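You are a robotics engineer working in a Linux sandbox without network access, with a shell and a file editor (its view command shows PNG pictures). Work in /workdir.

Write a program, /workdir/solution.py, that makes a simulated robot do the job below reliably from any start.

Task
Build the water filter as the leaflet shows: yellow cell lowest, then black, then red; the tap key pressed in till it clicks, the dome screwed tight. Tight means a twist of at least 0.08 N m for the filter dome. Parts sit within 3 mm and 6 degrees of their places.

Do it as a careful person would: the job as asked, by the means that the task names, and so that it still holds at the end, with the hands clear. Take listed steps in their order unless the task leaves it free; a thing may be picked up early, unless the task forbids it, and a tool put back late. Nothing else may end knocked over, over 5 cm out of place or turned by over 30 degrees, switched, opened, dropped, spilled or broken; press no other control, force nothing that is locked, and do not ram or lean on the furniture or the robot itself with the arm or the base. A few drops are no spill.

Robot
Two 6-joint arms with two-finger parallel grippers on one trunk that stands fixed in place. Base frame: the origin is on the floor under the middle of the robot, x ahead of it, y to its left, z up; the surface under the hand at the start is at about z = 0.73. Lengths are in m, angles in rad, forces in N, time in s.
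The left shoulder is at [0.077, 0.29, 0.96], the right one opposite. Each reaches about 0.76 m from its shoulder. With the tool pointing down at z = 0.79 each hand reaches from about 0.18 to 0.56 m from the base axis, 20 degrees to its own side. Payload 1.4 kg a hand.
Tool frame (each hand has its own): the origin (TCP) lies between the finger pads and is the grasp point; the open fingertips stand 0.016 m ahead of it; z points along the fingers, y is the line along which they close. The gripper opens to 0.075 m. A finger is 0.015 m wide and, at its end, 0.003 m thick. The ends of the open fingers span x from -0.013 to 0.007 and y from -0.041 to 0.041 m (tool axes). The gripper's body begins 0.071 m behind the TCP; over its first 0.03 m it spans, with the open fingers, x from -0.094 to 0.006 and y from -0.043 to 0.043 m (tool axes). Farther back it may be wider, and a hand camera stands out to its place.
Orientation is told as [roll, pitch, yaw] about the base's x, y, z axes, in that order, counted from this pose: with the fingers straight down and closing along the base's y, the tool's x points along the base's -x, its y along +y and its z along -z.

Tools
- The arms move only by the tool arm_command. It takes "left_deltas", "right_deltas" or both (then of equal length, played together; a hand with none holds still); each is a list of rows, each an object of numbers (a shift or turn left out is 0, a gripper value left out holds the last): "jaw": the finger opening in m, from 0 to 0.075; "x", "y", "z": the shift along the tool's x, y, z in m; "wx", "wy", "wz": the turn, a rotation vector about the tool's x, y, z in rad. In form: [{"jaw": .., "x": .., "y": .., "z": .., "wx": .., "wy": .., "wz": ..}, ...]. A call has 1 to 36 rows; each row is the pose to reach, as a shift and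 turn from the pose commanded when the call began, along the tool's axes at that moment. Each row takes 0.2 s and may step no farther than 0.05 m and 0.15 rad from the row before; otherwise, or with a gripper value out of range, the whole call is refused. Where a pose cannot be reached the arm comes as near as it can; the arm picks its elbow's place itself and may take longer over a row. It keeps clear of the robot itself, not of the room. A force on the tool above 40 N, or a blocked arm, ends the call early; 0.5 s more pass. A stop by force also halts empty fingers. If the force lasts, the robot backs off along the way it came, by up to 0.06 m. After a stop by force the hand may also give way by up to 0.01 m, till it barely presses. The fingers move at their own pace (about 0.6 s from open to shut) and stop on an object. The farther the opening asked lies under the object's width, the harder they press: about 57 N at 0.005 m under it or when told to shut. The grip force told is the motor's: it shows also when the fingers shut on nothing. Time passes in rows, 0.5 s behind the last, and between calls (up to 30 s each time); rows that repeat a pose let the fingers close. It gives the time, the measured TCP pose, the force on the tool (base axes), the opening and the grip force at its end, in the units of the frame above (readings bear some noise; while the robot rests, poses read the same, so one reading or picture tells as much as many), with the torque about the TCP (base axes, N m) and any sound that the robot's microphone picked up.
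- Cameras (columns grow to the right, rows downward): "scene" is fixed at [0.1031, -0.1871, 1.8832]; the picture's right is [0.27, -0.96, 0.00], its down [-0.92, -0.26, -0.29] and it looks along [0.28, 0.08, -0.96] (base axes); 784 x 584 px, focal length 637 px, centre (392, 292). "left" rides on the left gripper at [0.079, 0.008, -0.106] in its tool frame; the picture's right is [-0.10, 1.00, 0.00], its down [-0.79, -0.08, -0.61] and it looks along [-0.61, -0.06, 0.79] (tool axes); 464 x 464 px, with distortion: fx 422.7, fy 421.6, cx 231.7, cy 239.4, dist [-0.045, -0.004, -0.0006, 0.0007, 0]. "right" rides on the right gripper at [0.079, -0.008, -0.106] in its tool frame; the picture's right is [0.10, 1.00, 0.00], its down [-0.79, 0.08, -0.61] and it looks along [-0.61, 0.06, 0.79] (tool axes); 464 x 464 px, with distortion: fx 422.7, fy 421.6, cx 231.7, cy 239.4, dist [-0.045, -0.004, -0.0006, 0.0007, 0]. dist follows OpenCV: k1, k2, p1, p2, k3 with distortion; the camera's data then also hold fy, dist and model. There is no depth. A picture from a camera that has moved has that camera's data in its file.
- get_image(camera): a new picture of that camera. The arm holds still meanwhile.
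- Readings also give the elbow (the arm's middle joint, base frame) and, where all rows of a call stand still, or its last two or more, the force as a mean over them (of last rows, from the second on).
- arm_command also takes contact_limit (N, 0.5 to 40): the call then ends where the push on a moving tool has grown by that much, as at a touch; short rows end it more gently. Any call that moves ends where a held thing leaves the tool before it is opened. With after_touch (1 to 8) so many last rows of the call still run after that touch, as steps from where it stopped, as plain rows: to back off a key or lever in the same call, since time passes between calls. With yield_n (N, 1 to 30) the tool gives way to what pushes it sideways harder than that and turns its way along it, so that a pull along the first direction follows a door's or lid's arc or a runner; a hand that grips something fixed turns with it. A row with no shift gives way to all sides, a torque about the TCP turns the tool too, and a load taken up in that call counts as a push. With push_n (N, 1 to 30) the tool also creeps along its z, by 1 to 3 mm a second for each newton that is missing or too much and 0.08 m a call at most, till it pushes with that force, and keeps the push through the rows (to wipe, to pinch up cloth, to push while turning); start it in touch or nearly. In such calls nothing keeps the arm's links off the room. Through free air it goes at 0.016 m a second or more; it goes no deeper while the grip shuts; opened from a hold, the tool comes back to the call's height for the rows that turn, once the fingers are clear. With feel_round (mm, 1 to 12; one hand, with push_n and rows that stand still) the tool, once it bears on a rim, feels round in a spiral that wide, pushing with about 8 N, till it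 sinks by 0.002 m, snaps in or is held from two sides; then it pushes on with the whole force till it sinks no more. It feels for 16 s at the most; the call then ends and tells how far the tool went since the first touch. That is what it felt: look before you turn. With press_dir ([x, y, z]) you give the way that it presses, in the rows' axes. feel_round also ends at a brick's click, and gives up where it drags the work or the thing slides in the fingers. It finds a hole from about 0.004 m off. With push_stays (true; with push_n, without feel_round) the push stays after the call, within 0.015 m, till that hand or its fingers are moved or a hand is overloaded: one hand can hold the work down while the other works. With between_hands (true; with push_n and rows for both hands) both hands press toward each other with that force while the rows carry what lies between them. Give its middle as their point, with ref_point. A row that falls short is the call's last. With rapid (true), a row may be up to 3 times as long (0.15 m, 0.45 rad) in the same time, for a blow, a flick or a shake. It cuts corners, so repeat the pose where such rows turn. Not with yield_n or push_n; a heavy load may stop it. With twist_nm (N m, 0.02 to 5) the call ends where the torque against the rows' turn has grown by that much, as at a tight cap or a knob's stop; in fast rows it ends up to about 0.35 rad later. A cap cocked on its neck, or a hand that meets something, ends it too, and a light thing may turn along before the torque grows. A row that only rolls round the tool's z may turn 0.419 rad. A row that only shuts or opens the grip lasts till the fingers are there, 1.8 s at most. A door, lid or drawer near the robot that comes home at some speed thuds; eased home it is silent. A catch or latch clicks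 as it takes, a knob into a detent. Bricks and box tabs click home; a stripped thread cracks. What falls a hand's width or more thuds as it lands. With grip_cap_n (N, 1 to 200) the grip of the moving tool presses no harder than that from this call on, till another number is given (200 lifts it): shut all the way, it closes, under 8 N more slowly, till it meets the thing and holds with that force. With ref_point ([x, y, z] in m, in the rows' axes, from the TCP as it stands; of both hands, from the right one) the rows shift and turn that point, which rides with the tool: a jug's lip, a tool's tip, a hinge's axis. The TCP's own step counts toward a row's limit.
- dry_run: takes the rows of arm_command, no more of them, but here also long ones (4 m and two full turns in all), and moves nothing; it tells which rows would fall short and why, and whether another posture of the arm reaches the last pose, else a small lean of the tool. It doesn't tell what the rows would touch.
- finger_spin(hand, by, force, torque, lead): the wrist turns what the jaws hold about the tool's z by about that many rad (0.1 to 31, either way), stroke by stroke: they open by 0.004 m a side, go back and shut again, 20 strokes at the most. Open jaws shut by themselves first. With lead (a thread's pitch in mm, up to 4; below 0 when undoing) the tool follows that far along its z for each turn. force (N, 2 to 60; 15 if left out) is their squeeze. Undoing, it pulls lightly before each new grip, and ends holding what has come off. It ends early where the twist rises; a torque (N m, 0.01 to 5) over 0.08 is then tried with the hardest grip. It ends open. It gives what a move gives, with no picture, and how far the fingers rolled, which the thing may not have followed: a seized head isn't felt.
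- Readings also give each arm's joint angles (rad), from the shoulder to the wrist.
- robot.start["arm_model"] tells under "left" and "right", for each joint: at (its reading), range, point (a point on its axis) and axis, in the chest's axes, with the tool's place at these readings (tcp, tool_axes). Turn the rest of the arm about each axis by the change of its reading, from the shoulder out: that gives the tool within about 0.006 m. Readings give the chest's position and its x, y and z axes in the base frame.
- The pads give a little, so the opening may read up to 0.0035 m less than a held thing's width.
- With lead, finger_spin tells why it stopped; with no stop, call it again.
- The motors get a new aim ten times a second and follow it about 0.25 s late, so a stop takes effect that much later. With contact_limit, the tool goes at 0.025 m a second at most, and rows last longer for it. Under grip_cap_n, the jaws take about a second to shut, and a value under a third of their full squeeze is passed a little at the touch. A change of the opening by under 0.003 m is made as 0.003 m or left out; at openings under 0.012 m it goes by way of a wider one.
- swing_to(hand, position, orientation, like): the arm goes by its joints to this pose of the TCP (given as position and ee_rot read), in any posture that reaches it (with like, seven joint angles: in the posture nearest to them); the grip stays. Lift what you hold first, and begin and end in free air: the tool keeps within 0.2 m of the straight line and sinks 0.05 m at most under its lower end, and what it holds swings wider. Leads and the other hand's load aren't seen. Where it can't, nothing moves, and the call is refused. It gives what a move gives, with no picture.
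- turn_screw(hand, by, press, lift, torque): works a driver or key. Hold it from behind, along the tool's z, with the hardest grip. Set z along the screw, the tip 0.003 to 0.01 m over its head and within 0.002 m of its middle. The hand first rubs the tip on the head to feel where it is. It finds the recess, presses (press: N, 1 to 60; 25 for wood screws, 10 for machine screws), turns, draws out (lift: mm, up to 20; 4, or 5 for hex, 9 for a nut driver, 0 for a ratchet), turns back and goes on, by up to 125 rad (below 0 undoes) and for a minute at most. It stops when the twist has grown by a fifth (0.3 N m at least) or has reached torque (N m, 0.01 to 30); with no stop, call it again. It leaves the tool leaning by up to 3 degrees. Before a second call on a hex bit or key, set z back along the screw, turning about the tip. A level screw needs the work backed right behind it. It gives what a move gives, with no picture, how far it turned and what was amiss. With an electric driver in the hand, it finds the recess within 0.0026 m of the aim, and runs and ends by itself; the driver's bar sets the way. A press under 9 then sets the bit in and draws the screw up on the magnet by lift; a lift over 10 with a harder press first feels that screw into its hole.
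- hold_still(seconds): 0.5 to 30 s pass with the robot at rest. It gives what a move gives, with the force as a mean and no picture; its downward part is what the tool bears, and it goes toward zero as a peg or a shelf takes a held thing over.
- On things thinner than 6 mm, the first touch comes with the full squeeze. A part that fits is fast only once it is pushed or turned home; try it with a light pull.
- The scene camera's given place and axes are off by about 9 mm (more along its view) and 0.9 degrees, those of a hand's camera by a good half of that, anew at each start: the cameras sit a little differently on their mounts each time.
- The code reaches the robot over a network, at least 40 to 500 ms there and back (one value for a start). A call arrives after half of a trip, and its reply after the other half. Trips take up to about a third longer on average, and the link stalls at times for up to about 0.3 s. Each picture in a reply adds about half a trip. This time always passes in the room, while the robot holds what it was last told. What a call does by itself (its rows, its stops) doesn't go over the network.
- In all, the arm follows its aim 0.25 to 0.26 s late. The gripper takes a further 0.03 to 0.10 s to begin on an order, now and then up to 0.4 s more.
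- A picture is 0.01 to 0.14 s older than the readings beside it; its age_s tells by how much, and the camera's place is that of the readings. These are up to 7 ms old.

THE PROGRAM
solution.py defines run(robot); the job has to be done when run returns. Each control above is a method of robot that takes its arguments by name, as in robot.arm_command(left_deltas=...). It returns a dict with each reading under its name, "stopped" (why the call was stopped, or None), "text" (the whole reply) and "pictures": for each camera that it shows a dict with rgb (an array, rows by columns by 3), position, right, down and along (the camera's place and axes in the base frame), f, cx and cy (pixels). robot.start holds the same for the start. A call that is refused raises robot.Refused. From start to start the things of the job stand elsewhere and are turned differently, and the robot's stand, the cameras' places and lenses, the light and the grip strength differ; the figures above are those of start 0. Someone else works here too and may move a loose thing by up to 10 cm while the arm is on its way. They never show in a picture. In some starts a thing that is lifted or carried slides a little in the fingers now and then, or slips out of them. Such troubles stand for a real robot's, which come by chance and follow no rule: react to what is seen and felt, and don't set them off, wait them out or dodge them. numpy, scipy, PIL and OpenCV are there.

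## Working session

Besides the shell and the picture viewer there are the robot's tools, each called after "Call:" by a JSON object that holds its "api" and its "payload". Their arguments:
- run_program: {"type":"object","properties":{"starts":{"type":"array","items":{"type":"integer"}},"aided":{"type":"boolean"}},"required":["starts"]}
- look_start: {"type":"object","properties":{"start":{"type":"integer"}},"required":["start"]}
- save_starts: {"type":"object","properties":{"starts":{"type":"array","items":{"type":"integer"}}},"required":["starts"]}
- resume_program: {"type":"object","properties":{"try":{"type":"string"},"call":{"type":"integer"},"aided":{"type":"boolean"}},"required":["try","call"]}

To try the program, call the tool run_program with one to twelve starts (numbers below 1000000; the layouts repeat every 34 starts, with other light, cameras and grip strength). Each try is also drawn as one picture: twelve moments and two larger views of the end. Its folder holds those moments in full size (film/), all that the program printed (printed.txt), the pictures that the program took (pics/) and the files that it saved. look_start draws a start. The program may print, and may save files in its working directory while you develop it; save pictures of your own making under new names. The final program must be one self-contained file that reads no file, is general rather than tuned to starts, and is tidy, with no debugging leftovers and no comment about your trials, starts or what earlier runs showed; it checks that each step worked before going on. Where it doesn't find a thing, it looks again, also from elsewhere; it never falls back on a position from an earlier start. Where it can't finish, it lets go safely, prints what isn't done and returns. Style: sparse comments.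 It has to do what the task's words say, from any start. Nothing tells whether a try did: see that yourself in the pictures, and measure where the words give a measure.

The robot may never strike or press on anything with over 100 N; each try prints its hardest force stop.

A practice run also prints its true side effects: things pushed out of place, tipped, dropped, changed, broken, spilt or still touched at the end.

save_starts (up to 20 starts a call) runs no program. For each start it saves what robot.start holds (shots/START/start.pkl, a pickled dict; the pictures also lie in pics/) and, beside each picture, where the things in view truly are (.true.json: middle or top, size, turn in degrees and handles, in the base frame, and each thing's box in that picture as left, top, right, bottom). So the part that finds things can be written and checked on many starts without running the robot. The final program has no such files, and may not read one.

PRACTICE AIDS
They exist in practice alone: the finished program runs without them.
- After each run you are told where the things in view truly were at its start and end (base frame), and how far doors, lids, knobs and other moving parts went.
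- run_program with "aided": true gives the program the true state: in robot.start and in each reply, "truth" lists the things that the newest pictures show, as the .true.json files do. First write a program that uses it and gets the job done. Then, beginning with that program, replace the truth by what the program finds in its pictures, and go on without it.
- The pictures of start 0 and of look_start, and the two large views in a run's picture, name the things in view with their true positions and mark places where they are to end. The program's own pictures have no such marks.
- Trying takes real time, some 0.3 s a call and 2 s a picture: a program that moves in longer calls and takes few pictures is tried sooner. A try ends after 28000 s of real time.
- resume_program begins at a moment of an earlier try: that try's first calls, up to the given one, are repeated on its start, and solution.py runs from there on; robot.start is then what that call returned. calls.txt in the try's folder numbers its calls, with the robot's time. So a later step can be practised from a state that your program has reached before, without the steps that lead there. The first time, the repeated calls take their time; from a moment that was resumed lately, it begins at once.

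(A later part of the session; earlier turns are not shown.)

```bash
cd /workdir; cat dev/p3.py dev/p4.py
```

```text
# ---------------------------------------------------------------- what is where

def doubt_of(across, up, tilt, spin):
    return np.diag(np.array([across, across, up, tilt, tilt, spin]) ** 2)


STANDING = doubt_of(0.02, 0.0002, 0.002, 0.001)
ANYHOW = doubt_of(0.02, 0.005, 0.2, 0.2)
LYING_KEY = turn(Y * 1.885)


def resting(shape, spot, R=np.eye(3), floor=BOARD):
    """The pose of a part turned by R that has its middle over spot and rests on the floor."""
    p = np.r_[spot[:2], 0] - R @ shape.middle
    return pose([p[0], p[1], floor - (shape.hull @ R[2]).min()], R)


class Thing:
    """A part for as long as it stays at one place."""

    def __init__(self, name, T, doubt):
        self.name, self.shape = name, SHAPES[name]
        self.pose = self.assumed = T
        self.spread = self.doubt = doubt
        self.close_looks = 0

    @property
    def middle(self):
        return apply(self.pose, self.shape.middle)


class View:
    """The posture at which a picture was taken, and what was found in it."""

    def __init__(self, arm=None, q=None, way=None):
        self.arm, self.q, self.way = arm, q, way
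        self.weight = arm.weight(q) if arm else None
        self.sightings = []


class World:
    """Estimates the places of the parts together with the errors of both arms and of the scene camera."""

    JOINT_NOISE = np.array([0.7, 0.7, 0.7, 1.2, 1.2, 1.2]) * 1e-3
    SCENE_SPREAD = np.array([0.01, 0.01, 0.015, 0.016, 0.016, 0.016])
    FIT_NOISE = np.array([0.2 * MM] * 3 + [0.003] * 3)

    def __init__(self, arms, scene):
        self.arms, self.scene, self.scene_errors = arms, scene, np.zeros(6)
        self.things, self.views, self.slots = {}, [], {}
        self.middle = np.array([0.43, 0.0])
        self.adjust()

    def camera(self, view):
        """A view's camera pose, the unknowns it depends on, how it does, and its own noise."""
        if view.arm is None:
            return nudged(self.scene, self.scene_errors), self.slots["scene"], np.eye(6), np.zeros((6, 6))
        T, J = view.arm.camera(view.q, view.way, view.weight)
        return T, self.slots[view.arm], J, J[:, :6] * self.JOINT_NOISE

    def note(self, view, camera, thing, match):
        """Records a match; thing is None for the hand's own fingers."""
        E = np.c_[match.evidence[:, :6] @ both(camera[:3, :3]), match.evidence[:, 6]]
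        view.sightings.append((thing, inverse(camera) @ match.pose, E))
        if view not in self.views:
            self.views.append(view)
            del self.views[24:-40]

    def add_view(self, view, H, b):
        camera, slot, J, noise = self.camera(view)
        rows = np.zeros((len(view.sightings), 6, len(b) + 1))
        shared, own = np.zeros((len(rows) * 6, 6)), np.eye(len(rows) * 6)
        for k, (thing, relative, E) in enumerate(view.sightings):
            T = thing.pose if thing else camera @ inverse(view.arm.mount())
            rows[k, :, -1] = r = E[:, :6] @ gap(inverse(camera) @ T, relative) + E[:, 6]
            by_thing = E[:, :6] @ both(camera[:3, :3].T)
            by_camera = -by_thing @ lever(T[:3, 3] - camera[:3, 3])
            block = slice(6 * k, 6 * k + 6)
            if thing:
                rows[k][:, self.slots[thing]] = by_thing
                rows[k][:, slot] = by_camera @ J
                shared[block] = by_camera @ noise
            else:
                rows[k][:, slot[12:18]] = by_camera @ J[:, 12:18]
            by_size = by_thing[:, :3] @ (T[:3, 3] - camera[:3, 3]) * (0.001 + 0.1 * MM / thing.shape.girth if thing else 0)
            alone = np.eye(6) + (by_thing * self.FIT_NOISE ** 2) @ by_thing.T + np.outer(by_size, by_size)
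            surprise = r @ np.linalg.solve(alone + shared[block] @ shared[block].T, r)
            own[block, block] = alone * (1 + surprise / 8) * (1 if thing else 4)
        rows = np.linalg.solve(np.linalg.cholesky(own + shared @ shared.T), rows.reshape(len(own), -1))
        used = np.flatnonzero(rows[:, :-1].any(0))
        H[np.ix_(used, used)] += rows[:, used].T @ rows[:, used]
        b[used] += rows[:, used].T @ rows[:, -1]

    def adjust(self, rounds=6):
        things = list(dict.fromkeys(s[0] for view in self.views for s in view.sightings if s[0]))
        sizes = [len(arm.errors) for arm in self.arms] + [6] * (1 + len(things))
        ends = np.cumsum(sizes)
        self.slots = {key: np.arange(end - size, end)
                      for key, size, end in zip([*self.arms, "scene", *things], sizes, ends)}
        for _ in range(rounds):
            H, b = np.zeros((ends[-1], ends[-1])), np.zeros(ends[-1])
            priors = [(np.diag(arm.SPREAD ** 2), arm.errors - arm.USUAL) for arm in self.arms]
            priors += [(np.diag(self.SCENE_SPREAD ** 2), self.scene_errors)]
            priors += [(thing.spread, gap(thing.pose, thing.assumed)) for thing in things]
            for slot, (spread, astray) in zip(self.slots.values(), priors):
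                H[np.ix_(slot, slot)] = firmness = np.linalg.inv(spread)
                b[slot] = firmness @ astray
            for view in self.views:
                self.add_view(view, H, b)
            self.doubt = np.linalg.inv(H)
            step = -self.doubt @ b
            for arm in self.arms:
                arm.errors = arm.errors + step[self.slots[arm]]
            self.scene_errors = self.scene_errors + step[self.slots["scene"]]
            for thing in things:
                slot = self.slots[thing]
                thing.pose, thing.doubt = nudged(thing.pose, step[slot]), self.doubt[np.ix_(slot, slot)]
            if step @ H @ step < 0.3:
                break

    def seeming_doubt(self, view, T, thing=None):
        """How uncertain a pose is as seen from a view: by the camera's errors and by the thing's own."""
        camera, slot, J, noise = self.camera(view)
        L = -lever(T[:3, 3] - camera[:3, 3])
        J, extra = L @ J, L @ noise @ noise.T @ L.T + np.diag(self.FIT_NOISE ** 2)
        if thing in self.slots:
            J, slot = np.c_[J, np.eye(6)], np.r_[slot, self.slots[thing]]
        elif thing:
            extra = extra + thing.doubt
        return J @ self.doubt[np.ix_(slot, slot)] @ J.T + extra

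    def finger_sightings(self, arm):
        return sum(thing is None for view in self.views if view.arm is arm for thing, _, _ in view.sightings)

    def see_fingers(self, shot, view, opening):
        mount = view.arm.mount()
        tool = shot.camera @ inverse(mount)
        slot = self.slots[view.arm][12:18]
        L = both(tool[:3, :3]) @ lever(-mount[:3, 3])
        doubt = L @ self.doubt[np.ix_(slot, slot)] @ L.T + np.diag(self.FIT_NOISE ** 2) * 4
        depths = (-2, -1, 0, 1, 2) if doubt[:3, :3].trace() > (3 * MM) ** 2 else (0,)
        match = shot.find(Shape([], lines=on_fingers(FINGER_OUTLINE, opening)),
                          [shifted(tool, shot.camera[:3, 2] * 4 * MM * d) for d in depths], doubt)
        if match.edges > 0.45:
            self.note(view, shot.camera, None, match)
            self.adjust()
            shot.camera = self.camera(view)[0]
        return match

    def screen(self, shot):
        shot.screens = [(thing.shape, thing.pose) for thing in self.things.values()]

    def recognise(self, shot, view, thing):
        """Looks for a known thing where it is expected."""
        doubt = self.seeming_doubt(view, thing.pose, thing) * 2
        match = shot.find(thing.shape, [thing.pose], doubt)
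        if convincing(match):
            self.note(view, shot.camera, thing, match)
            thing.close_looks += view.arm is not None
            return match
        return None

    def recognise_all(self, shot, view, skip=()):
        """Refines the camera's pose and the things' places by all that the picture shows."""
        matches = {}
        self.screen(shot)
        for thing in sorted(self.things.values(), key=lambda t: -t.shape.girth):
            if thing.name not in skip and (match := self.recognise(shot, view, thing)):
                matches[thing.name] = match
                if norm(shot.pixels(apply(match.pose, thing.shape.middle)) - shot.pixels(thing.middle)) > 4:
                    self.refresh(shot, view)
        self.refresh(shot, view)
        return matches

    def refresh(self, shot, view):
        self.adjust()
        shot.camera = self.camera(view)[0]
        self.screen(shot)

    def spots(self, near=None, within=0.0):
        """Places at which to look for a part: all over the work top, or around a point."""
        grid = np.array(list(itertools.product(np.arange(0.19, 0.76, 0.06), np.arange(-0.6, 0.62, 0.06))))
        if near is not None:
            grid = grid - grid[len(grid) // 2 + 10] + near[:2]
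            grid = grid[norm(grid - near[:2]) < within + 0.03]
        if "tank" in self.things:
            ahead, aside = (grid - self.middle).T
            grid = grid[(ahead > -0.26) & (ahead < 0.2) & (aside > -0.56) & (aside < 0.49)]
        return grid

    def floor(self, spot):
        ahead, aside = spot[:2] - self.middle
        return TABLE if "tank" in self.things and (ahead < -0.21 or abs(aside) > 0.44) else BOARD

    def vacant(self, name, T):
        shape = SHAPES[name]
        middle = apply(T, shape.middle)
        return all(norm((middle - other.middle)[:2]) > shape.girth + other.shape.girth - 0.008
                   for other in self.things.values() if other.name != name)

    def seek(self, shot, view, name, spots, anyhow=False):
        """The best match for a part on one of the spots, lying as it usually does or anyhow."""
        shape = SHAPES[name]
        ahead = shot.camera[:3, 3] + shot.camera[:3, 2] * min(1, 1.3 * (shot.camera[2, 3] - BOARD))
        doubt = self.seeming_doubt(view, pose(ahead)) + (ANYHOW if anyhow else usual_spread(name))
        guesses = [resting(shape, spot, R, self.floor(spot)) for R in attitudes(name, anyhow) for spot in spots]
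        return shot.find(shape, guesses, doubt, 24 if anyhow else 6, lambda T: self.vacant(name, T))

    def adopt(self, shot, view, name, match, anyhow=False):
        T = match.pose if anyhow else settled(name, match.pose, self.floor(match.pose[:3, 3]))
        thing = self.things[name] = Thing(name, T, ANYHOW if anyhow else usual_spread(name))
        self.note(view, shot.camera, thing, match)
        self.screen(shot)

    def discover(self, shot, view, names):
        """Finds those of the named parts that the picture shows plainly, the plainest first."""
        matches = {}
        self.screen(shot)
        while names := [name for name in names if name not in self.things]:
            for name in names:
                if name not in matches or not self.vacant(name, matches[name].pose):
                    matches[name] = self.seek(shot, view, name, self.spots())
            names = [name for name in names if plain(matches[name])]
            if names:
                name = max(names, key=lambda n: matches[n].quality + SHAPES[n].girth)
                self.adopt(shot, view, name, matches[name])
                if name == "tank" and len(self.views) == 1:
                    self.middle = matches[name].pose[:2, 3].copy()
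        self.adjust()


def usual_spread(name):
    return STANDING + doubt_of(0, 0, 0, {"key": 0.2, "tank": 0.05}.get(name, 0))


def attitudes(name, anyhow):
    """Orientations in which to look for a part."""
    if not anyhow or name == "tank":
        return [turn(Z * a * math.pi / 8) @ LYING_KEY for a in range(16)] if name == "key" else [np.eye(3)]
    return [turn(Z * yaw) @ turn(Y * tilt) @ turn(Z * roll)
            for tilt in np.arange(5 if name in CELLS else 9) * math.pi / 8
            for yaw in np.linspace(0, 2 * math.pi, max(1, round(16 * math.sin(tilt))), False)
            for roll in np.linspace(0, math.pi, 6 if name == "key" else 1, False)]


def settled(name, T, floor=BOARD):
    """The pose in which a part usually rests that is nearest to T."""
    R = turn(Z * math.atan2(T[1, 2], T[0, 2])) @ LYING_KEY if name == "key" else righted(T)[:3, :3]
    return resting(SHAPES[name], apply(T, SHAPES[name].middle), R, floor)


def convincing(match):
    return match.shown > 0.25 and match.edges > 0.3 and match.quality > 0.42


def plain(match):
    return match.shown > 0.5 and match.edges > 0.45 and match.colour > 0.3 and match.quality > 0.55

# ---------------------------------------------------------------- moving the arms

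JOINTS = [0, 1, 3, 4, 5, 6]


def between(A, B, stride, swing):
    """Poses on the straight way from A to B, without A."""
    d = gap(B, A)
    n = max(1, math.ceil(norm(d[:3]) / stride), math.ceil(norm(d[3:]) / swing))
    return [nudged(A, d * i / n) for i in range(1, n + 1)]


class Arm(Linkage):
    """Drives one arm's soft joints to true poses, making up for their friction."""

    STIFFNESS = np.array([80, 80, 80, 12, 12, 12])
    FRICTION = np.array([5, 9, 6, 7, 7, 6]) * 1e-3
    FINE = np.array([0.6, 0.6, 0.6, 1.2, 1.2, 2]) * 1e-3

    def __init__(self, robot, side):
        super().__init__(side)
        self.robot = robot
        self.q, self.way, self.drive, self.offset = None, np.zeros(6), np.zeros(6), np.zeros(3)
        self.held, self.grip, self.jaw, self.other, self.heard = None, 0, WIDE, None, ""
        self.read(robot.start)
        self.command = self.nominal(self.q)

    def read(self, reply):
        q = np.array(reply[self.side + "_joint angles"])[JOINTS]
        if self.q is not None:
            self.way = np.clip(self.way + (q - self.q) / 0.003, -1, 1)
        self.q, self.opening = q, reply[self.side + "_grip_width"]

    @property
    def pose(self):
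        return self.tool(self.q, self.way)

    def jacobian(self, q):
        links = self.links(q)
        P, A = self.joint_lines(links)
        return np.vstack([np.cross(A, (links[5] @ self.rest)[:3, 3] - P).T, A.T])

    def strain(self):
        """How far the joints lie behind their command."""
        q = self.solve_nominal(self.command)
        return np.zeros(6) if q is None else q - self.q

    def wrench(self):
        """The force and torque with which the tool presses, from the joints' strain."""
        scale = 1 / (self.STIFFNESS * self.FRICTION)
        J = self.jacobian(self.q).T * scale[:, None]
        torque = self.STIFFNESS * self.strain()
        return np.linalg.solve(J.T @ J + np.diag([1e-3] * 3 + [4] * 3), J.T @ (torque * scale))

    def send(self, commands, **options):
        """Plays joint commands, a row each. Tells why the arm stopped short, if it did."""
        poses = []
        for T in self.nominal(np.clip(commands, self.LOW, self.HIGH)):
            poses += between(poses[-1] if poses else self.command, T, 0.048, 0.145)
        while poses:
            batch, poses = poses[:36], poses[36:]
            steps = [gap(inverse(self.command) @ T, np.eye(4)).tolist() for T in batch]
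            rows = [dict(zip(("x", "y", "z", "wx", "wy", "wz"), step), jaw=self.jaw) for step in steps]
            reply = self.robot.arm_command(**{self.side + "_deltas": rows}, **options)
            self.read(reply)
            self.other.read(reply)
            self.heard += reply["text"]
            stopped = reply["stopped"] or "out of reach" in reply["text"]
            self.command = self.nominal(self.q) if stopped else batch[-1]
            if stopped:
                self.drive[:] = 0
            for arm in (self, self.other):
                if arm.held and (arm.opening < arm.grip / 2 or arm is self and "left the tool" in reply["text"]):
                    lost, arm.held = arm.held, None
                    raise Dropped(lost.name, arm.pose[:3, 3])
            if stopped:
                return stopped
        return None

    def follow(self, postures, push=np.zeros(6), **options):
        """Moves the joints through the postures, pressing with a force and torque (or one for each posture)."""
        commands, mark = [], self.q.copy()
        for q, load in zip(postures, np.broadcast_to(push, (len(postures), 6))):
            turned = abs(q - mark) > self.FINE
            self.drive = np.where(turned, np.sign(q - mark), self.drive)
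            mark = np.where(turned, q, mark)
            commands.append(q + self.drive * self.FRICTION + self.jacobian(q).T @ load / self.STIFFNESS)
        return self.send(commands, **options)

    def line(self, *poses, stride=0.02, swing=0.1):
        """Postures on the straight ways from the present pose through the given ones."""
        corners = [self.pose] + [shifted(T, self.offset) for T in poses]
        postures = [self.solve(T, 0) for A, B in itertools.pairwise(corners) for T in between(A, B, stride, swing)]
        if any(q is None for q in postures):
            raise Unreachable
        return postures

    def glide(self, *poses, stride=0.02):
        if self.follow(self.line(*poses, stride=stride)):
            raise Failed("the arm met something")

    def settle(self, T, back=Z, within=1.2 * MM, tries=3):
        """Brings the free tool to T, with fresh run-ups from the direction back where one move isn't exact enough."""
        self.glide(shifted(T, 0.008 * back), T, stride=0.008)
        for _ in range(tries):
            miss = gap(T, self.pose)[:3]
            if norm(miss) < within:
                break
            self.offset = np.clip(self.offset + 0.6 * miss, -0.006, 0.006)
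            self.glide(*[shifted(T, 0.012 * back)] * 2, T, stride=0.0065)

    def set_jaw(self, opening, rows=3, **options):
        self.jaw = float(np.clip(opening, 0, WIDE))
        return self.send([self.q] * rows, **options)


class Body:
    """Balls that cover an arm, for keeping it clear of things."""

    LINKS = [(1, 0.08, 1.06, 0.04), (1, 0.08, 1.15, 0.04), (1, 0.08, 1.224, 0.05), (2, 0.13, 1.284, 0.045),
             (2, 0.2, 1.284, 0.035), (2, 0.26, 1.284, 0.035), (2, 0.325, 1.284, 0.043), (3, 0.365, 1.265, 0.04),
             (3, 0.385, 1.21, 0.04), (4, 0.325, 1.21, 0.042), (5, 0.325, 1.165, 0.036)]
    HAND = [(x, y, -87, 17) for x in (-79, -56, -33, -10) for y in (-36, -12, 12, 36)] + \
           [(x, 0, -122, 11) for x in (0, 20, 40, 60)] + [(86, 0, -115, 20)]
    FINGER = [(4.5, 1.4, 14.8, 1.5), (-4, 1.4, 14.8, 1.5), (4, 2.2, 8, 2.2), (-9, 2.2, 8, 2.2), (3.5, 2.8, 0, 2.8),
              (-16, 2.8, 0, 2.8), (2.5, 3.8, -11, 3.8), (-11, 3.8, -11, 3.8), (-24, 3.8, -11, 3.8)] + \
             [(6 - r - share * width, r + 0.5, z, r) for z, r, width in ((-22, 6, 33), (-35, 8.5, 40), (-50, 11.5, 48), (-64, 12, 74))
              for share in (0, 0.5, 1)]

    def __init__(self, arm, opening, held=None):
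        self.arm = arm
        links = np.array(self.LINKS)
        self.link, self.on_link = links[:, 0].astype(int), np.c_[links[:, 1], np.full(len(links), 0.3 * arm.sign), links[:, 2]]
        finger = np.array(self.FINGER)
        balls = [np.array(self.HAND) * MM] + [np.c_[c, finger[:, 3]] * MM for c in on_fingers(finger[:, :3], opening)]
        if held:
            balls.append(np.c_[apply(held.pose, held.shape.corners), np.full(len(held.shape.corners), 2 * MM)])
        self.on_tool = np.vstack(balls)[:, :3]
        self.radii = np.r_[links[:, 3], np.vstack(balls)[:, 3]]
        self.tips = np.r_[np.zeros(len(links), bool), self.on_tool[:, 2] > -0.04]

    def centres(self, postures):
        arm = self.arm
        links = arm.shoulder() @ arm.links(postures + arm.slip(arm.weight(postures[len(postures) // 2]), 0))
        carriers, tool = links[:, self.link], links[:, 5] @ arm.rest
        on_link = (carriers[..., :3, :3] @ self.on_link[..., None])[..., 0] + carriers[..., :3, 3]
        return np.concatenate([on_link, self.on_tool @ tool[:, :3, :3].transpose(0, 2, 1) + tool[:, None, :3, 3]], 1)


class Room:
    """What one arm has to keep clear of: the furniture, the parts and the other arm.

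    The fingertips need only a fifth of the margin from the parts named in snug, and then from the board.
    """

    def __init__(self, world, arm, opening=None, held=None, ignore=(), snug=(), alone=False):
        self.arm, self.body = arm, Body(arm, max(arm.opening, arm.jaw) if opening is None else opening, held)
        self.things = [thing for thing in world.things.values() if thing.name not in ignore]
        self.middle, self.snug = world.middle, snug
        other = Body(arm.other, arm.other.opening, arm.other.held)
        self.others = None if alone else (other.centres(arm.other.q[None])[0], other.radii)

    def clearance(self, postures):
        centres, radii = self.body.centres(np.array(postures)), self.body.radii
        radii, slack = (np.broadcast_to(a, centres.shape[:2]) for a in (radii, 1 + 4 * self.body.tips * bool(self.snug)))
        x, y, z = np.moveaxis(centres, -1, 0)
        ahead, aside = x - self.middle[0], y - self.middle[1]
        board = np.maximum.reduce([z - BOARD, abs(aside) - 0.432, -0.202 - ahead])
        back_lip = np.maximum.reduce([0.146 - ahead, z - 0.755, abs(aside) - 0.432])
        leaflet = np.maximum((0.16 + (z - TABLE) * 0.45 - ahead) * 0.9, aside + 0.08)
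        towel = np.maximum(aside + 0.6, z - 0.82)
        own_stand = np.maximum(x - 0.19, z - 0.9)
        own_trunk = np.maximum(x - 0.1, abs(y) - 0.15)
        free = np.minimum((np.minimum.reduce([z - TABLE, board, back_lip, leaflet]) - radii) * slack,
                          np.minimum.reduce([towel, own_stand, own_trunk, 0.485 - aside, 0.32 - ahead]) - radii)
        for thing in self.things:
            near = norm(centres - thing.middle) < thing.shape.radius + thing.shape.height / 2 + radii + 0.03
            apart = thing.shape.distance(apply(inverse(thing.pose), centres[near])) - radii[near]
            free[near] = np.minimum(free[near], apart * (slack[near] if thing.name in self.snug else 1))
        free = free.min(1)
        if self.others is not None:
            points, sizes = self.others
            close = norm(np.clip(points, centres.min((0, 1)), centres.max((0, 1))) - points) < 0.13
            if close.any():
                apart = cdist(centres.reshape(-1, 3), points[close]) - sizes[close]
                free = np.minimum(free, (apart.min(1).reshape(len(free), -1) - radii).min(1) - 0.012)
        return free

    def route(self, goal, margin, rng):
        """A short chain of postures to the goal that keeps the margin, or as much of it as its ends do."""
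        lengths = np.array([0.4, 0.45, 0.35, 0.2, 0.2, 0.08])
        nodes = np.array([self.arm.q, goal])
        ends = np.minimum(self.clearance(nodes) - 1.5 * MM, margin)

        def passable(a, b):
            q = np.linspace(a, b, 2 + int(norm((b - a) * lengths) / 0.008))
            needed = np.minimum((ends + 0.2 * norm((q[:, None] - nodes[:2]) * lengths)).min(1), margin)
            return (self.clearance(q[::3]) >= needed[::3]).all() and (self.clearance(q) >= needed).all()

        if passable(*nodes):
            return list(nodes)
        known = {(0, 1): False}
        for spread in (0.15, 0.25, 0.35, 0.5, 0.7):
            share = np.clip(rng.uniform(-0.3, 1.3, (70, 1)), 0, 1)
            more = nodes[0] + share * (goal - nodes[0]) + rng.normal(size=(70, 6)) * spread * [0.6, 1, 1, 1, 0.5, 0.4]
            more = np.clip(more + [0, -0.6 * spread, 0, 0, 0, 0], self.arm.LOW + 0.1, self.arm.HIGH - 0.1)
            nodes = np.vstack([nodes, more[self.clearance(more) > margin]])
            cost = cdist(nodes * lengths, nodes * lengths) + 0.02
            for _ in range(60):
                for (i, j), ok in known.items():
                    cost[i, j] = cost[j, i] = cost[i, j] * ok
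                before = dijkstra(cost, indices=1, return_predecessors=True)[1]
                chain = [0]
                while before[chain[-1]] >= 0:
                    chain.append(before[chain[-1]])
                if chain[-1] != 1:
                    break
                for edge in map(tuple, map(sorted, itertools.pairwise(chain))):
                    if edge not in known:
                        known[edge] = passable(*nodes[list(edge)])
                    if not known[edge]:
                        break
                else:
                    return list(nodes[chain])
        raise Failed("no free way for the arm")


def paced(arm, chain, pace):
    """Postures along a chain, a row apart, that ease off towards its end."""
    fine = np.vstack([np.linspace(a, b, 25)[1:] for a, b in itertools.pairwise(chain)])
    fine = np.vstack([chain[0], fine])
    T = arm.nominal(fine)
    turned = Rotation.from_matrix(T[1:, :3, :3] @ T[:-1, :3, :3].transpose(0, 2, 1)).magnitude()
    rows = np.maximum.reduce([norm(np.diff(T[:, :3, 3], axis=0)) / 0.04, turned / 0.13, abs(np.diff(fine, axis=0)).max(1) / 0.16])
    along = np.r_[0, np.cumsum(rows / pace)]
    marks = np.linspace(0, along[-1], math.ceil(along[-1]) + 1)
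    marks = np.r_[marks[1:-1], along[-1] - min(0.25, along[-1] / 4), along[-1]]
    return list(np.array([np.interp(marks, along, column) for column in fine.T]).T)
```

```bash
cd /workdir; sed -n 122,140p dev/p2.py; cat dev/p5.py dev/p6.py
```

```text
        [("blue", 0, 29, 0, 20.7), ("white", 0, 29, 20.7, 38), ("white", 0, 26.3, 38, 46),
         ("white", 0, 19, 46, 53.5), ("white", 0, 10, 53.5, 57.6)],
        [(29, 0.3), (29.15, 21.3)], [(29, 2, 29, 21), (28.4, 24, 28.2, 36)], cap=(28.2, 37.2, 22)),
    "ring": Shape(
        [("glass", 66.5, 70, 0, 85), ("blue", 69.9, 70.3, 68, 77.7)],
        [(70, 0.3), (66.5, 0.3), (70, 84.8), (66.5, 84.8), (70.3, 68), (70.3, 77.7)], [(70, 2, 70, 65)]),
    "lid": Shape(
        [("white", 0, 66, 0, 8), ("white", 0, 73.5, 8, 11.5), ("white", 0, 48, 11.5, 15), ("white", 0, 22, 15, 18.5),
         ("blue", 0, 11.3, 18.5, 28), ("blue", 0, 12.5, 28, 36), ("blue", 0, 10.5, 36, 39)],
        [(73.5, 11.5), (73.5, 8.2), (11.2, 19), (12.9, 35.5), (10, 39)], [(11.3, 20, 12.9, 34)]),
}
FINGER_OUTLINE = np.array([(-48.9, 2.2, -33.4), (-15.8, 0.1, 3.8), (-5.1, 0.2, 16.3), (5.5, 0.1, 16),
                           (6.2, 2.9, 15.6), (6.1, 7.7, -11.3), (6.9, 24.3, -53)])
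FINGER_TIP = [*FINGER_OUTLINE[1:6], (6, 0, -11), (-29, 1, -11), (-24, 7, -11)]
FINGER_ROOT = [(6, 0, -11), (6, 7.7, -11), (-29, 1, -11), (-24, 7, -11), (7, 24.3, -53), (7, 24, -71), (7, 2, -71),
               (-80, 3, -68), (-70, 22, -68)]
RACK = np.array([(10, y, z) for y in (-70, 70) for z in (-67, -90)]) * MM



# ---------------------------------------------------------------- looking and reaching

class Rig:
    """Both arms and their cameras, with what is known of the room."""

    def __init__(self, robot):
        self.robot, self.rng = robot, np.random.default_rng(0)
        self.left, self.right = self.arms = [Arm(robot, side) for side in ("left", "right")]
        self.left.other, self.right.other = self.right, self.left
        scene = robot.start["pictures"]["scene"]
        u, _, v = np.linalg.svd(np.c_[scene["right"], scene["down"], scene["along"]])
        self.world = World(self.arms, pose(scene["position"], u @ v))
        self.things = self.world.things
        self.margin, self.built = 0.03, []

    def room(self, arm, **options):
        return Room(self.world, arm, **{"held": arm.held, **options})

    def travel(self, arm, goal, pace=1.0, **options):
        """Takes a free way to a posture."""
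        if goal is None:
            raise Unreachable
        chain = self.room(arm, **options).route(goal, self.margin, self.rng)
        if arm.follow(paced(arm, chain, pace)):
            raise Failed("the arm was stopped on its way")
        arm.offset = np.zeros(3)

    def park(self, arm):
        goal = arm.solve(pose([0.24, 0.31 if arm is self.left else -0.42, 1.0], aim(0.05 if arm is self.left else -0.5, 0.1)))
        if abs(goal - arm.q).max() > 0.1:
            self.travel(arm, goal)

    def snap(self, arm=None):
        """A new picture from an arm's camera or the scene camera, with the fingers masked."""
        name = arm.side if arm else "scene"
        picture = self.robot.get_image(camera=name)["pictures"][name]
        view = View(arm, arm.q.copy(), arm.way.copy()) if arm else View()
        shot = Shot(picture, self.world.camera(view)[0])
        if arm:
            if arm.opening > 0.06 and not arm.held and self.world.finger_sightings(arm) < 4:
                self.world.see_fingers(shot, view, arm.opening)
            shot.mask_fingers(shot.camera @ inverse(arm.mount()), arm.opening)
        for other in self.arms:
            if other is not arm:
                body = Body(other, other.opening)
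                shot.mask_balls(body.centres(other.q[None])[0][~body.tips], body.radii[~body.tips])
                if shot.depth(other.pose[:3, 3]) > 0.1:
                    shot.mask_fingers(other.pose, other.opening, own=False)
        return shot, view

    def observe(self, arm=None, skip=()):
        shot, view = self.snap(arm)
        return shot, view, self.world.recognise_all(shot, view, skip)

    def viewpoint(self, arm, point, distances, liking=None, count=300, margin=0.02):
        """A free posture from which the hand's camera has the point in view above the fingers."""
        sight = unit(arm.camera_rest[:3, :3] @ [0, -0.2, 1])
        azimuth = math.atan2(point[1] - 0.3 * arm.sign, point[0] - 0.06)
        options = []
        for _ in range(count):
            R = aim(azimuth + self.rng.uniform(-1.3, 1.3), self.rng.uniform(-0.6, 0.8)) @ turn(X * self.rng.uniform(-0.3, 0.3))
            T = pose(point - R @ (arm.camera_rest[:3, 3] + sight * self.rng.uniform(*distances)), R)
            if (q := arm.solve(T, 0.15)) is not None:
                options.append((q, T))
        if options:
            free = self.room(arm).clearance([q for q, _ in options]) > max(self.margin + 0.005, margin)
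            options = [option for option, ok in zip(options, free) if ok]
        if not options:
            raise Failed("no place to look from")
        return max(options, key=lambda o: (liking(*o) if liking else 0) - 0.3 * norm(o[0] - arm.q))[0]

    def survey(self):
        """Finds the parts, and calibrates each arm by seeing them from several postures."""
        for arm in self.arms:
            self.park(arm)
        self.world.discover(*self.snap(), list(SHAPES))
        for arm in self.arms:
            visited = []

            def novelty(q, T):
                return min([norm((q - other) * [0.5, 0.5, 0.5, 1, 1, 1]) for other in visited], default=0)

            for offset in (0.3, 0.33, 0.18, 0.18, 0.02, 0.02, 0.0):
                shot, view, _ = self.observe(arm)
                self.world.discover(shot, view, list(SHAPES))
                visited.append(arm.q)
                point = np.r_[self.world.middle + [-0.04, offset * arm.sign], 0.78]
                self.travel(arm, self.viewpoint(arm, point, (0.25, 0.38), novelty))
            self.observe(arm)
            self.park(arm)
        self.margin = 0.015

    def review(self):
        """Checks in a scene picture that the loose parts are where they were, and finds those that aren't."""
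        for arm in self.arms:
            self.park(arm)
        shot, view, matches = self.observe()
        lost = {name: self.things.pop(name) for name, thing in list(self.things.items())
                if name not in [*matches, *self.built] and shot.in_view(thing.shape, thing.pose) > 0.5}
        self.world.discover(shot, view, list(SHAPES))
        for name, thing in lost.items():
            thing.close_looks = 0
            self.things.setdefault(name, thing)
        return shot, view

    def look_at(self, point, unlike=None):
        """Brings a hand camera close to a point, if need be so that it sees it along another line of sight."""
        def liking(q, T):
            sight = unit(point - apply(T, arm.camera_rest[:3, 3]))
            return min(-2 * sight[2], 1.6) + (0 if unlike is None else 4 * min(norm(sight - unlike), 0.7))

        for arm in sorted(self.arms, key=lambda a: -a.sign * point[1]):
            with contextlib.suppress(Failed):
                goal = self.viewpoint(arm, point, (0.19, 0.28), liking, 500)
                self.park(arm.other)
                arm.jaw = WIDE
                self.travel(arm, goal)
                return arm
        raise Failed("no place to look from")

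    def inspect(self, name, place):
        """Looks closely for a part around a place, however it lies, and confirms it from a second side."""
        shot, view, _ = self.observe(self.look_at(place), skip=[name])
        self.things.pop(name, None)
        self.world.screen(shot)
        usual, odd = (self.world.seek(shot, view, name, self.world.spots(place, 0.1), anyhow) for anyhow in (False, True))
        anyhow = odd.quality > usual.quality + 0.08
        if not convincing(odd if anyhow else usual):
            return False
        self.world.adopt(shot, view, name, odd if anyhow else usual, anyhow)
        self.world.adjust()
        middle = self.things[name].middle
        if name not in self.observe(self.look_at(middle, unit(middle - shot.camera[:3, 3])))[2]:
            del self.things[name]
        return name in self.things

    def locate(self, name, hint=None):
        """A loose part as seen from close by; looks wider and wider while it isn't found."""
        shot, view = self.review()
        if name in self.things and self.things[name].close_looks:
            return self.things[name]

        def places():
            if name in self.things:
                yield self.things[name].middle
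            if convincing(match := self.world.seek(shot, view, name, self.world.spots(), anyhow=True)):
                yield apply(match.pose, SHAPES[name].middle)
            if hint is not None:
                yield np.r_[hint[:2], BOARD]
            for aside, ahead in itertools.product((-0.14, -0.3, -0.46, 0.0, 0.16, 0.32), (-0.12, 0.06)):
                yield np.r_[self.world.middle + [ahead, aside], BOARD]

        for place in places():
            with contextlib.suppress(Failed):
                if self.inspect(name, place):
                    return self.things[name]
        raise Failed(f"the {name} was not found")


# ---------------------------------------------------------------- how the parts are held and joined

class Joint:
    """How a part is held and where it goes, in millimetres.

    The fingers close at the height grip, aside from the axis, where the part has that width. Its bottom meets
    its base at mouth above the board, sits at seat, and comes straight down by lift. Where it misses, its
    edge (of that radius) is dipped in at a lean.
    """

    def __init__(self, base, grip, width, mouth, seat, lift, radius, lean, aside=0):
        self.base, self.lean = base, lean
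        self.grip, self.width, self.mouth, self.seat, self.lift, self.radius, self.aside = \
            np.array([grip, width, mouth, seat, lift, radius, aside]) * MM


STEPS = {
    "key": Joint("tank", 31, 7.6, 57.5, 42, 45, 6.6, 0.25),
    "case": Joint("tank", 39, 14, 25.5, 22, 125, 27.3, 0.05),
    "deck": Joint("tank", 22.5, 50, 125, 117, 35, 66, 0.05),
    "sleeve": Joint("deck", 61.5, 49, 143.5, 91.2, 75, 20.6, 0.11),
    "yellow": Joint("sleeve", 16, 33, 156.2, 96, 38, 16.5, 0.13),
    "black": Joint("sleeve", 16, 33, 156.2, 116, 38, 16.5, 0.13),
    "red": Joint("sleeve", 16, 33, 156.2, 136, 38, 16.5, 0.13),
    "dome": Joint("sleeve", 17, 58, 156.2, 142.5, 60, 24.6, -0.09),
    "ring": Joint("deck", 67, 3.5, 137.5, 129.8, 85, 70, 0.05, aside=68.2),
    "lid": Joint("ring", 24, 25, 214.8, 206.8, 35, 66, 0.05),
}
TAP = np.array([-0.1, 0, 0])
SPINS = [pose(R=turn(Z * a * math.pi / 12)) for a in range(24)]
FINGERTIPS = np.array([[5.5, 0, 16], [-5, 0, 16], [-15.8, 0, 3.8]]) * MM


class Hold:
    """A way to hold a part: fingers turned by R close on its point centre, where it has that width."""

    def __init__(self, centre, R, width, awkward):
        self.hand = pose(centre - R @ [-MM, 0, 11 * MM], R)
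        self.width, self.awkward = width, awkward
        self.opening = min(width + (0.024 if width > 0.02 else 0.018), WIDE)


def holds(name, pitches=np.arange(0, 0.8, 0.125)):
    joint = STEPS[name]
    return [Hold(Z * joint.grip + Y * aside, aim(math.pi / 2 * (name == "key"), pitch), joint.width, 0.6 * abs(pitch))
            for pitch in pitches for aside in {joint.aside, -joint.aside}]


def stem_holds(leans=(0, 0.2, 0.4, 0.6)):
    """Holds across the key's stem, which leave its paddle free for the other hand."""
    return [Hold(Z * (6 if flip > 0 else 3.5) * MM,
                 turn(Z * roll) @ turn(-Y * (lean + 0.4 * (flip < 0))) @ np.array([[0, 0, 1], [0, -flip, 0], [flip, 0, 0]]),
                 0.014, 0.8 * abs(roll) + 0.3 * abs(lean) + 0.2 * (flip < 0))
            for flip, lean, roll in itertools.product((1, -1), leans, (0, -0.2, 0.2, -0.4, 0.4))]


def twins(name):
    """The turns that leave a part looking the same."""
    if name == "key":
        return SPINS[::12]
    return SPINS + [S @ pose(Z * 0.02, turn(X * math.pi)) for S in SPINS if name in CELLS]


def upward(hand):
    """The steepest way up that lies between the fingers."""
    return unit(Z - hand[:3, 1] * hand[2, 1])


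def entry(name, hand):
    """How far a part goes into its mouth before it is let go; hand is the tool's pose in the part's frame."""
    joint = STEPS[name]
    if name in CELLS:
        return apply(hand, FINGERTIPS)[:, 2].min() - 1.5 * MM
    return joint.mouth - joint.seat - 6 * MM * (name == "key")


class Handler(Rig):
    """Picks parts up and puts them down."""

    SNUG = np.diag(np.array([0.8 * MM, 0.3 * MM, 0.8 * MM, 0.008, 0.02, 0.008]) ** 2)
    SLIDING = np.diag(np.array([4 * MM, 0.3 * MM, 4 * MM, 0.01, 0.12, 0.01]) ** 2)

    def rate(self, arm, hands, rise, **room):
        """How well the arm can come down by rise to each of the tool poses; minus infinity where it can't."""
        ways = {}
        for i, T in enumerate(hands):
            if T[2, 2] < 0.2 and (low := arm.solve(T, 0.06)) is not None:
                if (high := arm.solve(shifted(T, upward(T) * rise), 0.06)) is not None:
                    ways[i] = [low, (low + high) / 2, high]
        rates = np.full(len(hands), -np.inf)
        if ways:
            q = np.array(list(ways.values()))
            free = self.room(arm, alone=True, held=None, **room).clearance(q.reshape(-1, 6)).reshape(-1, 3).min(1)
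            leeway = np.minimum(q - arm.LOW, arm.HIGH - q).min((1, 2))
            ease = (np.minimum(free / 0.015, 1) + 0.7 * np.minimum(leeway / 0.35, 1)
                    - 0.15 * abs(q[:, 0, 4] - math.pi / 2) - 0.08 * abs(q[:, 0, 5]))
            rates[list(ways)] = np.where(free > 2 * MM, ease, -np.inf)
        return rates

    def standoff(self, name):
        return SHAPES[name].height - STEPS[name].grip + 0.035

    def picks(self, thing, options):
        """The ways to pick a thing up with one of the holds, the best first: rating, arm, hold and twin."""
        found, turns = [], twins(thing.name)
        for arm, hold in itertools.product(self.arms, options):
            rates = self.rate(arm, [thing.pose @ S @ hold.hand for S in turns], self.standoff(thing.name),
                              opening=hold.opening, snug=[thing.name])
            if rates.max() > -np.inf:
                found.append((rates.max() - hold.awkward, arm, hold, turns[rates.argmax()]))
        return sorted(found, key=lambda way: -way[0])

    def pick(self, thing, arm, hold, twin):
        name = thing.name
        self.park(arm.other)
        arm.jaw = hold.opening
        hand = thing.pose @ twin @ hold.hand
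        self.travel(arm, arm.solve(shifted(hand, upward(hand) * self.standoff(name)), 0))
        seen = name in self.observe(arm)[2]
        thing.close_looks = 0
        if not seen:
            raise Failed(f"the {name} is not where it was")
        hand = thing.pose @ twin @ hold.hand
        arm.settle(hand, upward(hand), 1.8 * MM)
        self.grasp(arm, name, hold, thing.pose @ twin)
        del self.things[name]
        arm.glide(shifted(hand, 0.03 * Z), stride=0.012)

    def grasp(self, arm, name, hold, T):
        """Closes the fingers on a part that has the pose T, which centres it and squares it between them."""
        arm.set_jaw(0, 5)
        if abs(arm.opening + 1.2 * MM - hold.width) > 2.8 * MM:
            arm.set_jaw(hold.opening)
            raise Failed(f"the {name} did not come to lie well in the fingers")
        planned = inverse(hold.hand)
        miss = gap(inverse(arm.pose) @ T, planned)
        arm.held, arm.grip = Thing(name, nudged(planned, miss * [1, 0, 1, 0, 1, 0]), self.SNUG), arm.opening

    def gauge(self, arm, cameras):
        """Measures the held part, which may have slid, and the things around it in the same pictures."""
        held, hand = arm.held, arm.pose
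        L = both(hand[:3, :3]) @ lever(held.assumed[:3, 3] - 0.01 * Z)
        part = self.things[held.name] = Thing(held.name, hand @ held.assumed, L @ self.SLIDING @ L.T)
        for camera in cameras:
            self.observe(camera)
        del self.things[held.name]
        slid, snug = gap(part.pose, part.assumed), L @ self.SNUG @ L.T
        if slid @ np.linalg.solve(snug + part.doubt, slid) < 12:
            part.spread = snug
            self.world.adjust()
        else:
            held.assumed = inverse(arm.pose) @ part.pose
        held.pose = inverse(arm.pose) @ part.pose
        return part.close_looks

    def release(self, arm, rise):
        held, arm.held = arm.held, None
        T = arm.pose @ held.pose
        arm.set_jaw(arm.grip + (0.007 if held.name == "key" else 0.014), 4)
        self.things[held.name] = Thing(held.name, T, doubt_of(2 * MM, 3 * MM, 0.04, 0.04))
        self.back_off(arm, rise)

    def back_off(self, arm, rise):
        """Raises the hand by as much of rise as it can reach."""
        hand = arm.pose
        for share in (1, 0.7, 0.4, 0.2):
            if arm.solve(goal := shifted(hand, upward(hand) * rise * share), 0.02) is not None:
                arm.glide(goal, stride=0.012)
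                return

    def free_spots(self, name, arm):
        """Roomy places on the board that suit the arm, the best first."""
        grid = np.array(list(itertools.product(np.arange(-0.16, 0.11, 0.025), np.arange(-0.38, 0.39, 0.025))))
        girth = SHAPES[name].radius
        grid = grid[(grid[:, 0] > girth - 0.19) & (grid[:, 0] < 0.13 - girth) & (abs(grid[:, 1]) < 0.42 - girth)]
        grid = grid + self.world.middle
        room = np.min([norm(grid - t.middle[:2]) - t.shape.radius - girth for t in self.things.values() if t.name != name], 0)
        worth = np.minimum(room, 0.06) - 0.12 * norm(grid - [0.4, 0.24 * arm.sign])
        spots = []
        for i in np.argsort(-worth):
            if room[i] > 0.008 and all(norm(grid[i] - spot) > 0.06 for spot in spots):
                spots.append(grid[i])
        return spots[:5]

    def landing(self, arm, name, hand, opening):
        """The best way to put a part down on the board, held at hand: its rating and the part's pose."""
        best = (-np.inf, None)
        for rank, spot in enumerate(self.free_spots(name, arm)):
            for tilt in (0,) if name == "key" else (0, -0.3, 0.3, -0.6, 0.6, -1.57, 1.57):
                R = LYING_KEY if name == "key" else turn(Y * tilt)
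                poses = [resting(SHAPES[name], spot, S[:3, :3] @ R) for S in SPINS]
                rates = self.rate(arm, [T @ hand for T in poses], 0.04, opening=opening, ignore=[name], snug=[name])
                rates = rates - 0.1 * rank - 1.5 * abs(tilt)
                if name == "key":
                    rates = rates + [T[:2, 2] @ unit([0.06, 0.3 * arm.sign] - spot) for T in poses]
                best = max(best, (rates.max(), poses[rates.argmax()]), key=lambda way: way[0])
                if rates.max() > 1:
                    return best
        return best

    def put_down(self, arm):
        name, hand = arm.held.name, inverse(arm.held.pose)
        rating, T = self.landing(arm, name, hand, arm.grip + 0.014)
        if rating == -np.inf:
            raise Failed(f"there is no place to put the {name} down")
        self.travel(arm, arm.solve(shifted(T @ hand, 0.04 * Z), 0))
        self.gauge(arm, [arm])
        arm.follow(arm.line(T @ inverse(arm.held.pose), stride=0.008))
        arm.follow([arm.q] * 3, np.r_[-1.5 * Z, 0, 0, 0])
        self.release(arm, self.standoff(name))

    def relocate(self, thing):
        """Sets a part that can't be taken to its seat as it lies onto a better place, and more upright."""
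        name = thing.name
        options = stem_holds(np.arange(-1, 1.1, 0.25)) if name == "key" else holds(name, np.arange(-2.4, 2.5, 0.2))
        ways = [(rating + self.landing(arm, name, hold.hand, hold.width + 0.014)[0], arm, hold, twin)
                for rating, arm, hold, twin in self.picks(thing, options)[:12]]
        rating, arm, hold, twin = max(ways, key=lambda way: way[0], default=[-np.inf] * 4)
        if rating == -np.inf:
            raise Failed(f"the {name} lies where it can't be taken")
        self.pick(thing, arm, hold, twin)
        self.put_down(arm)
```

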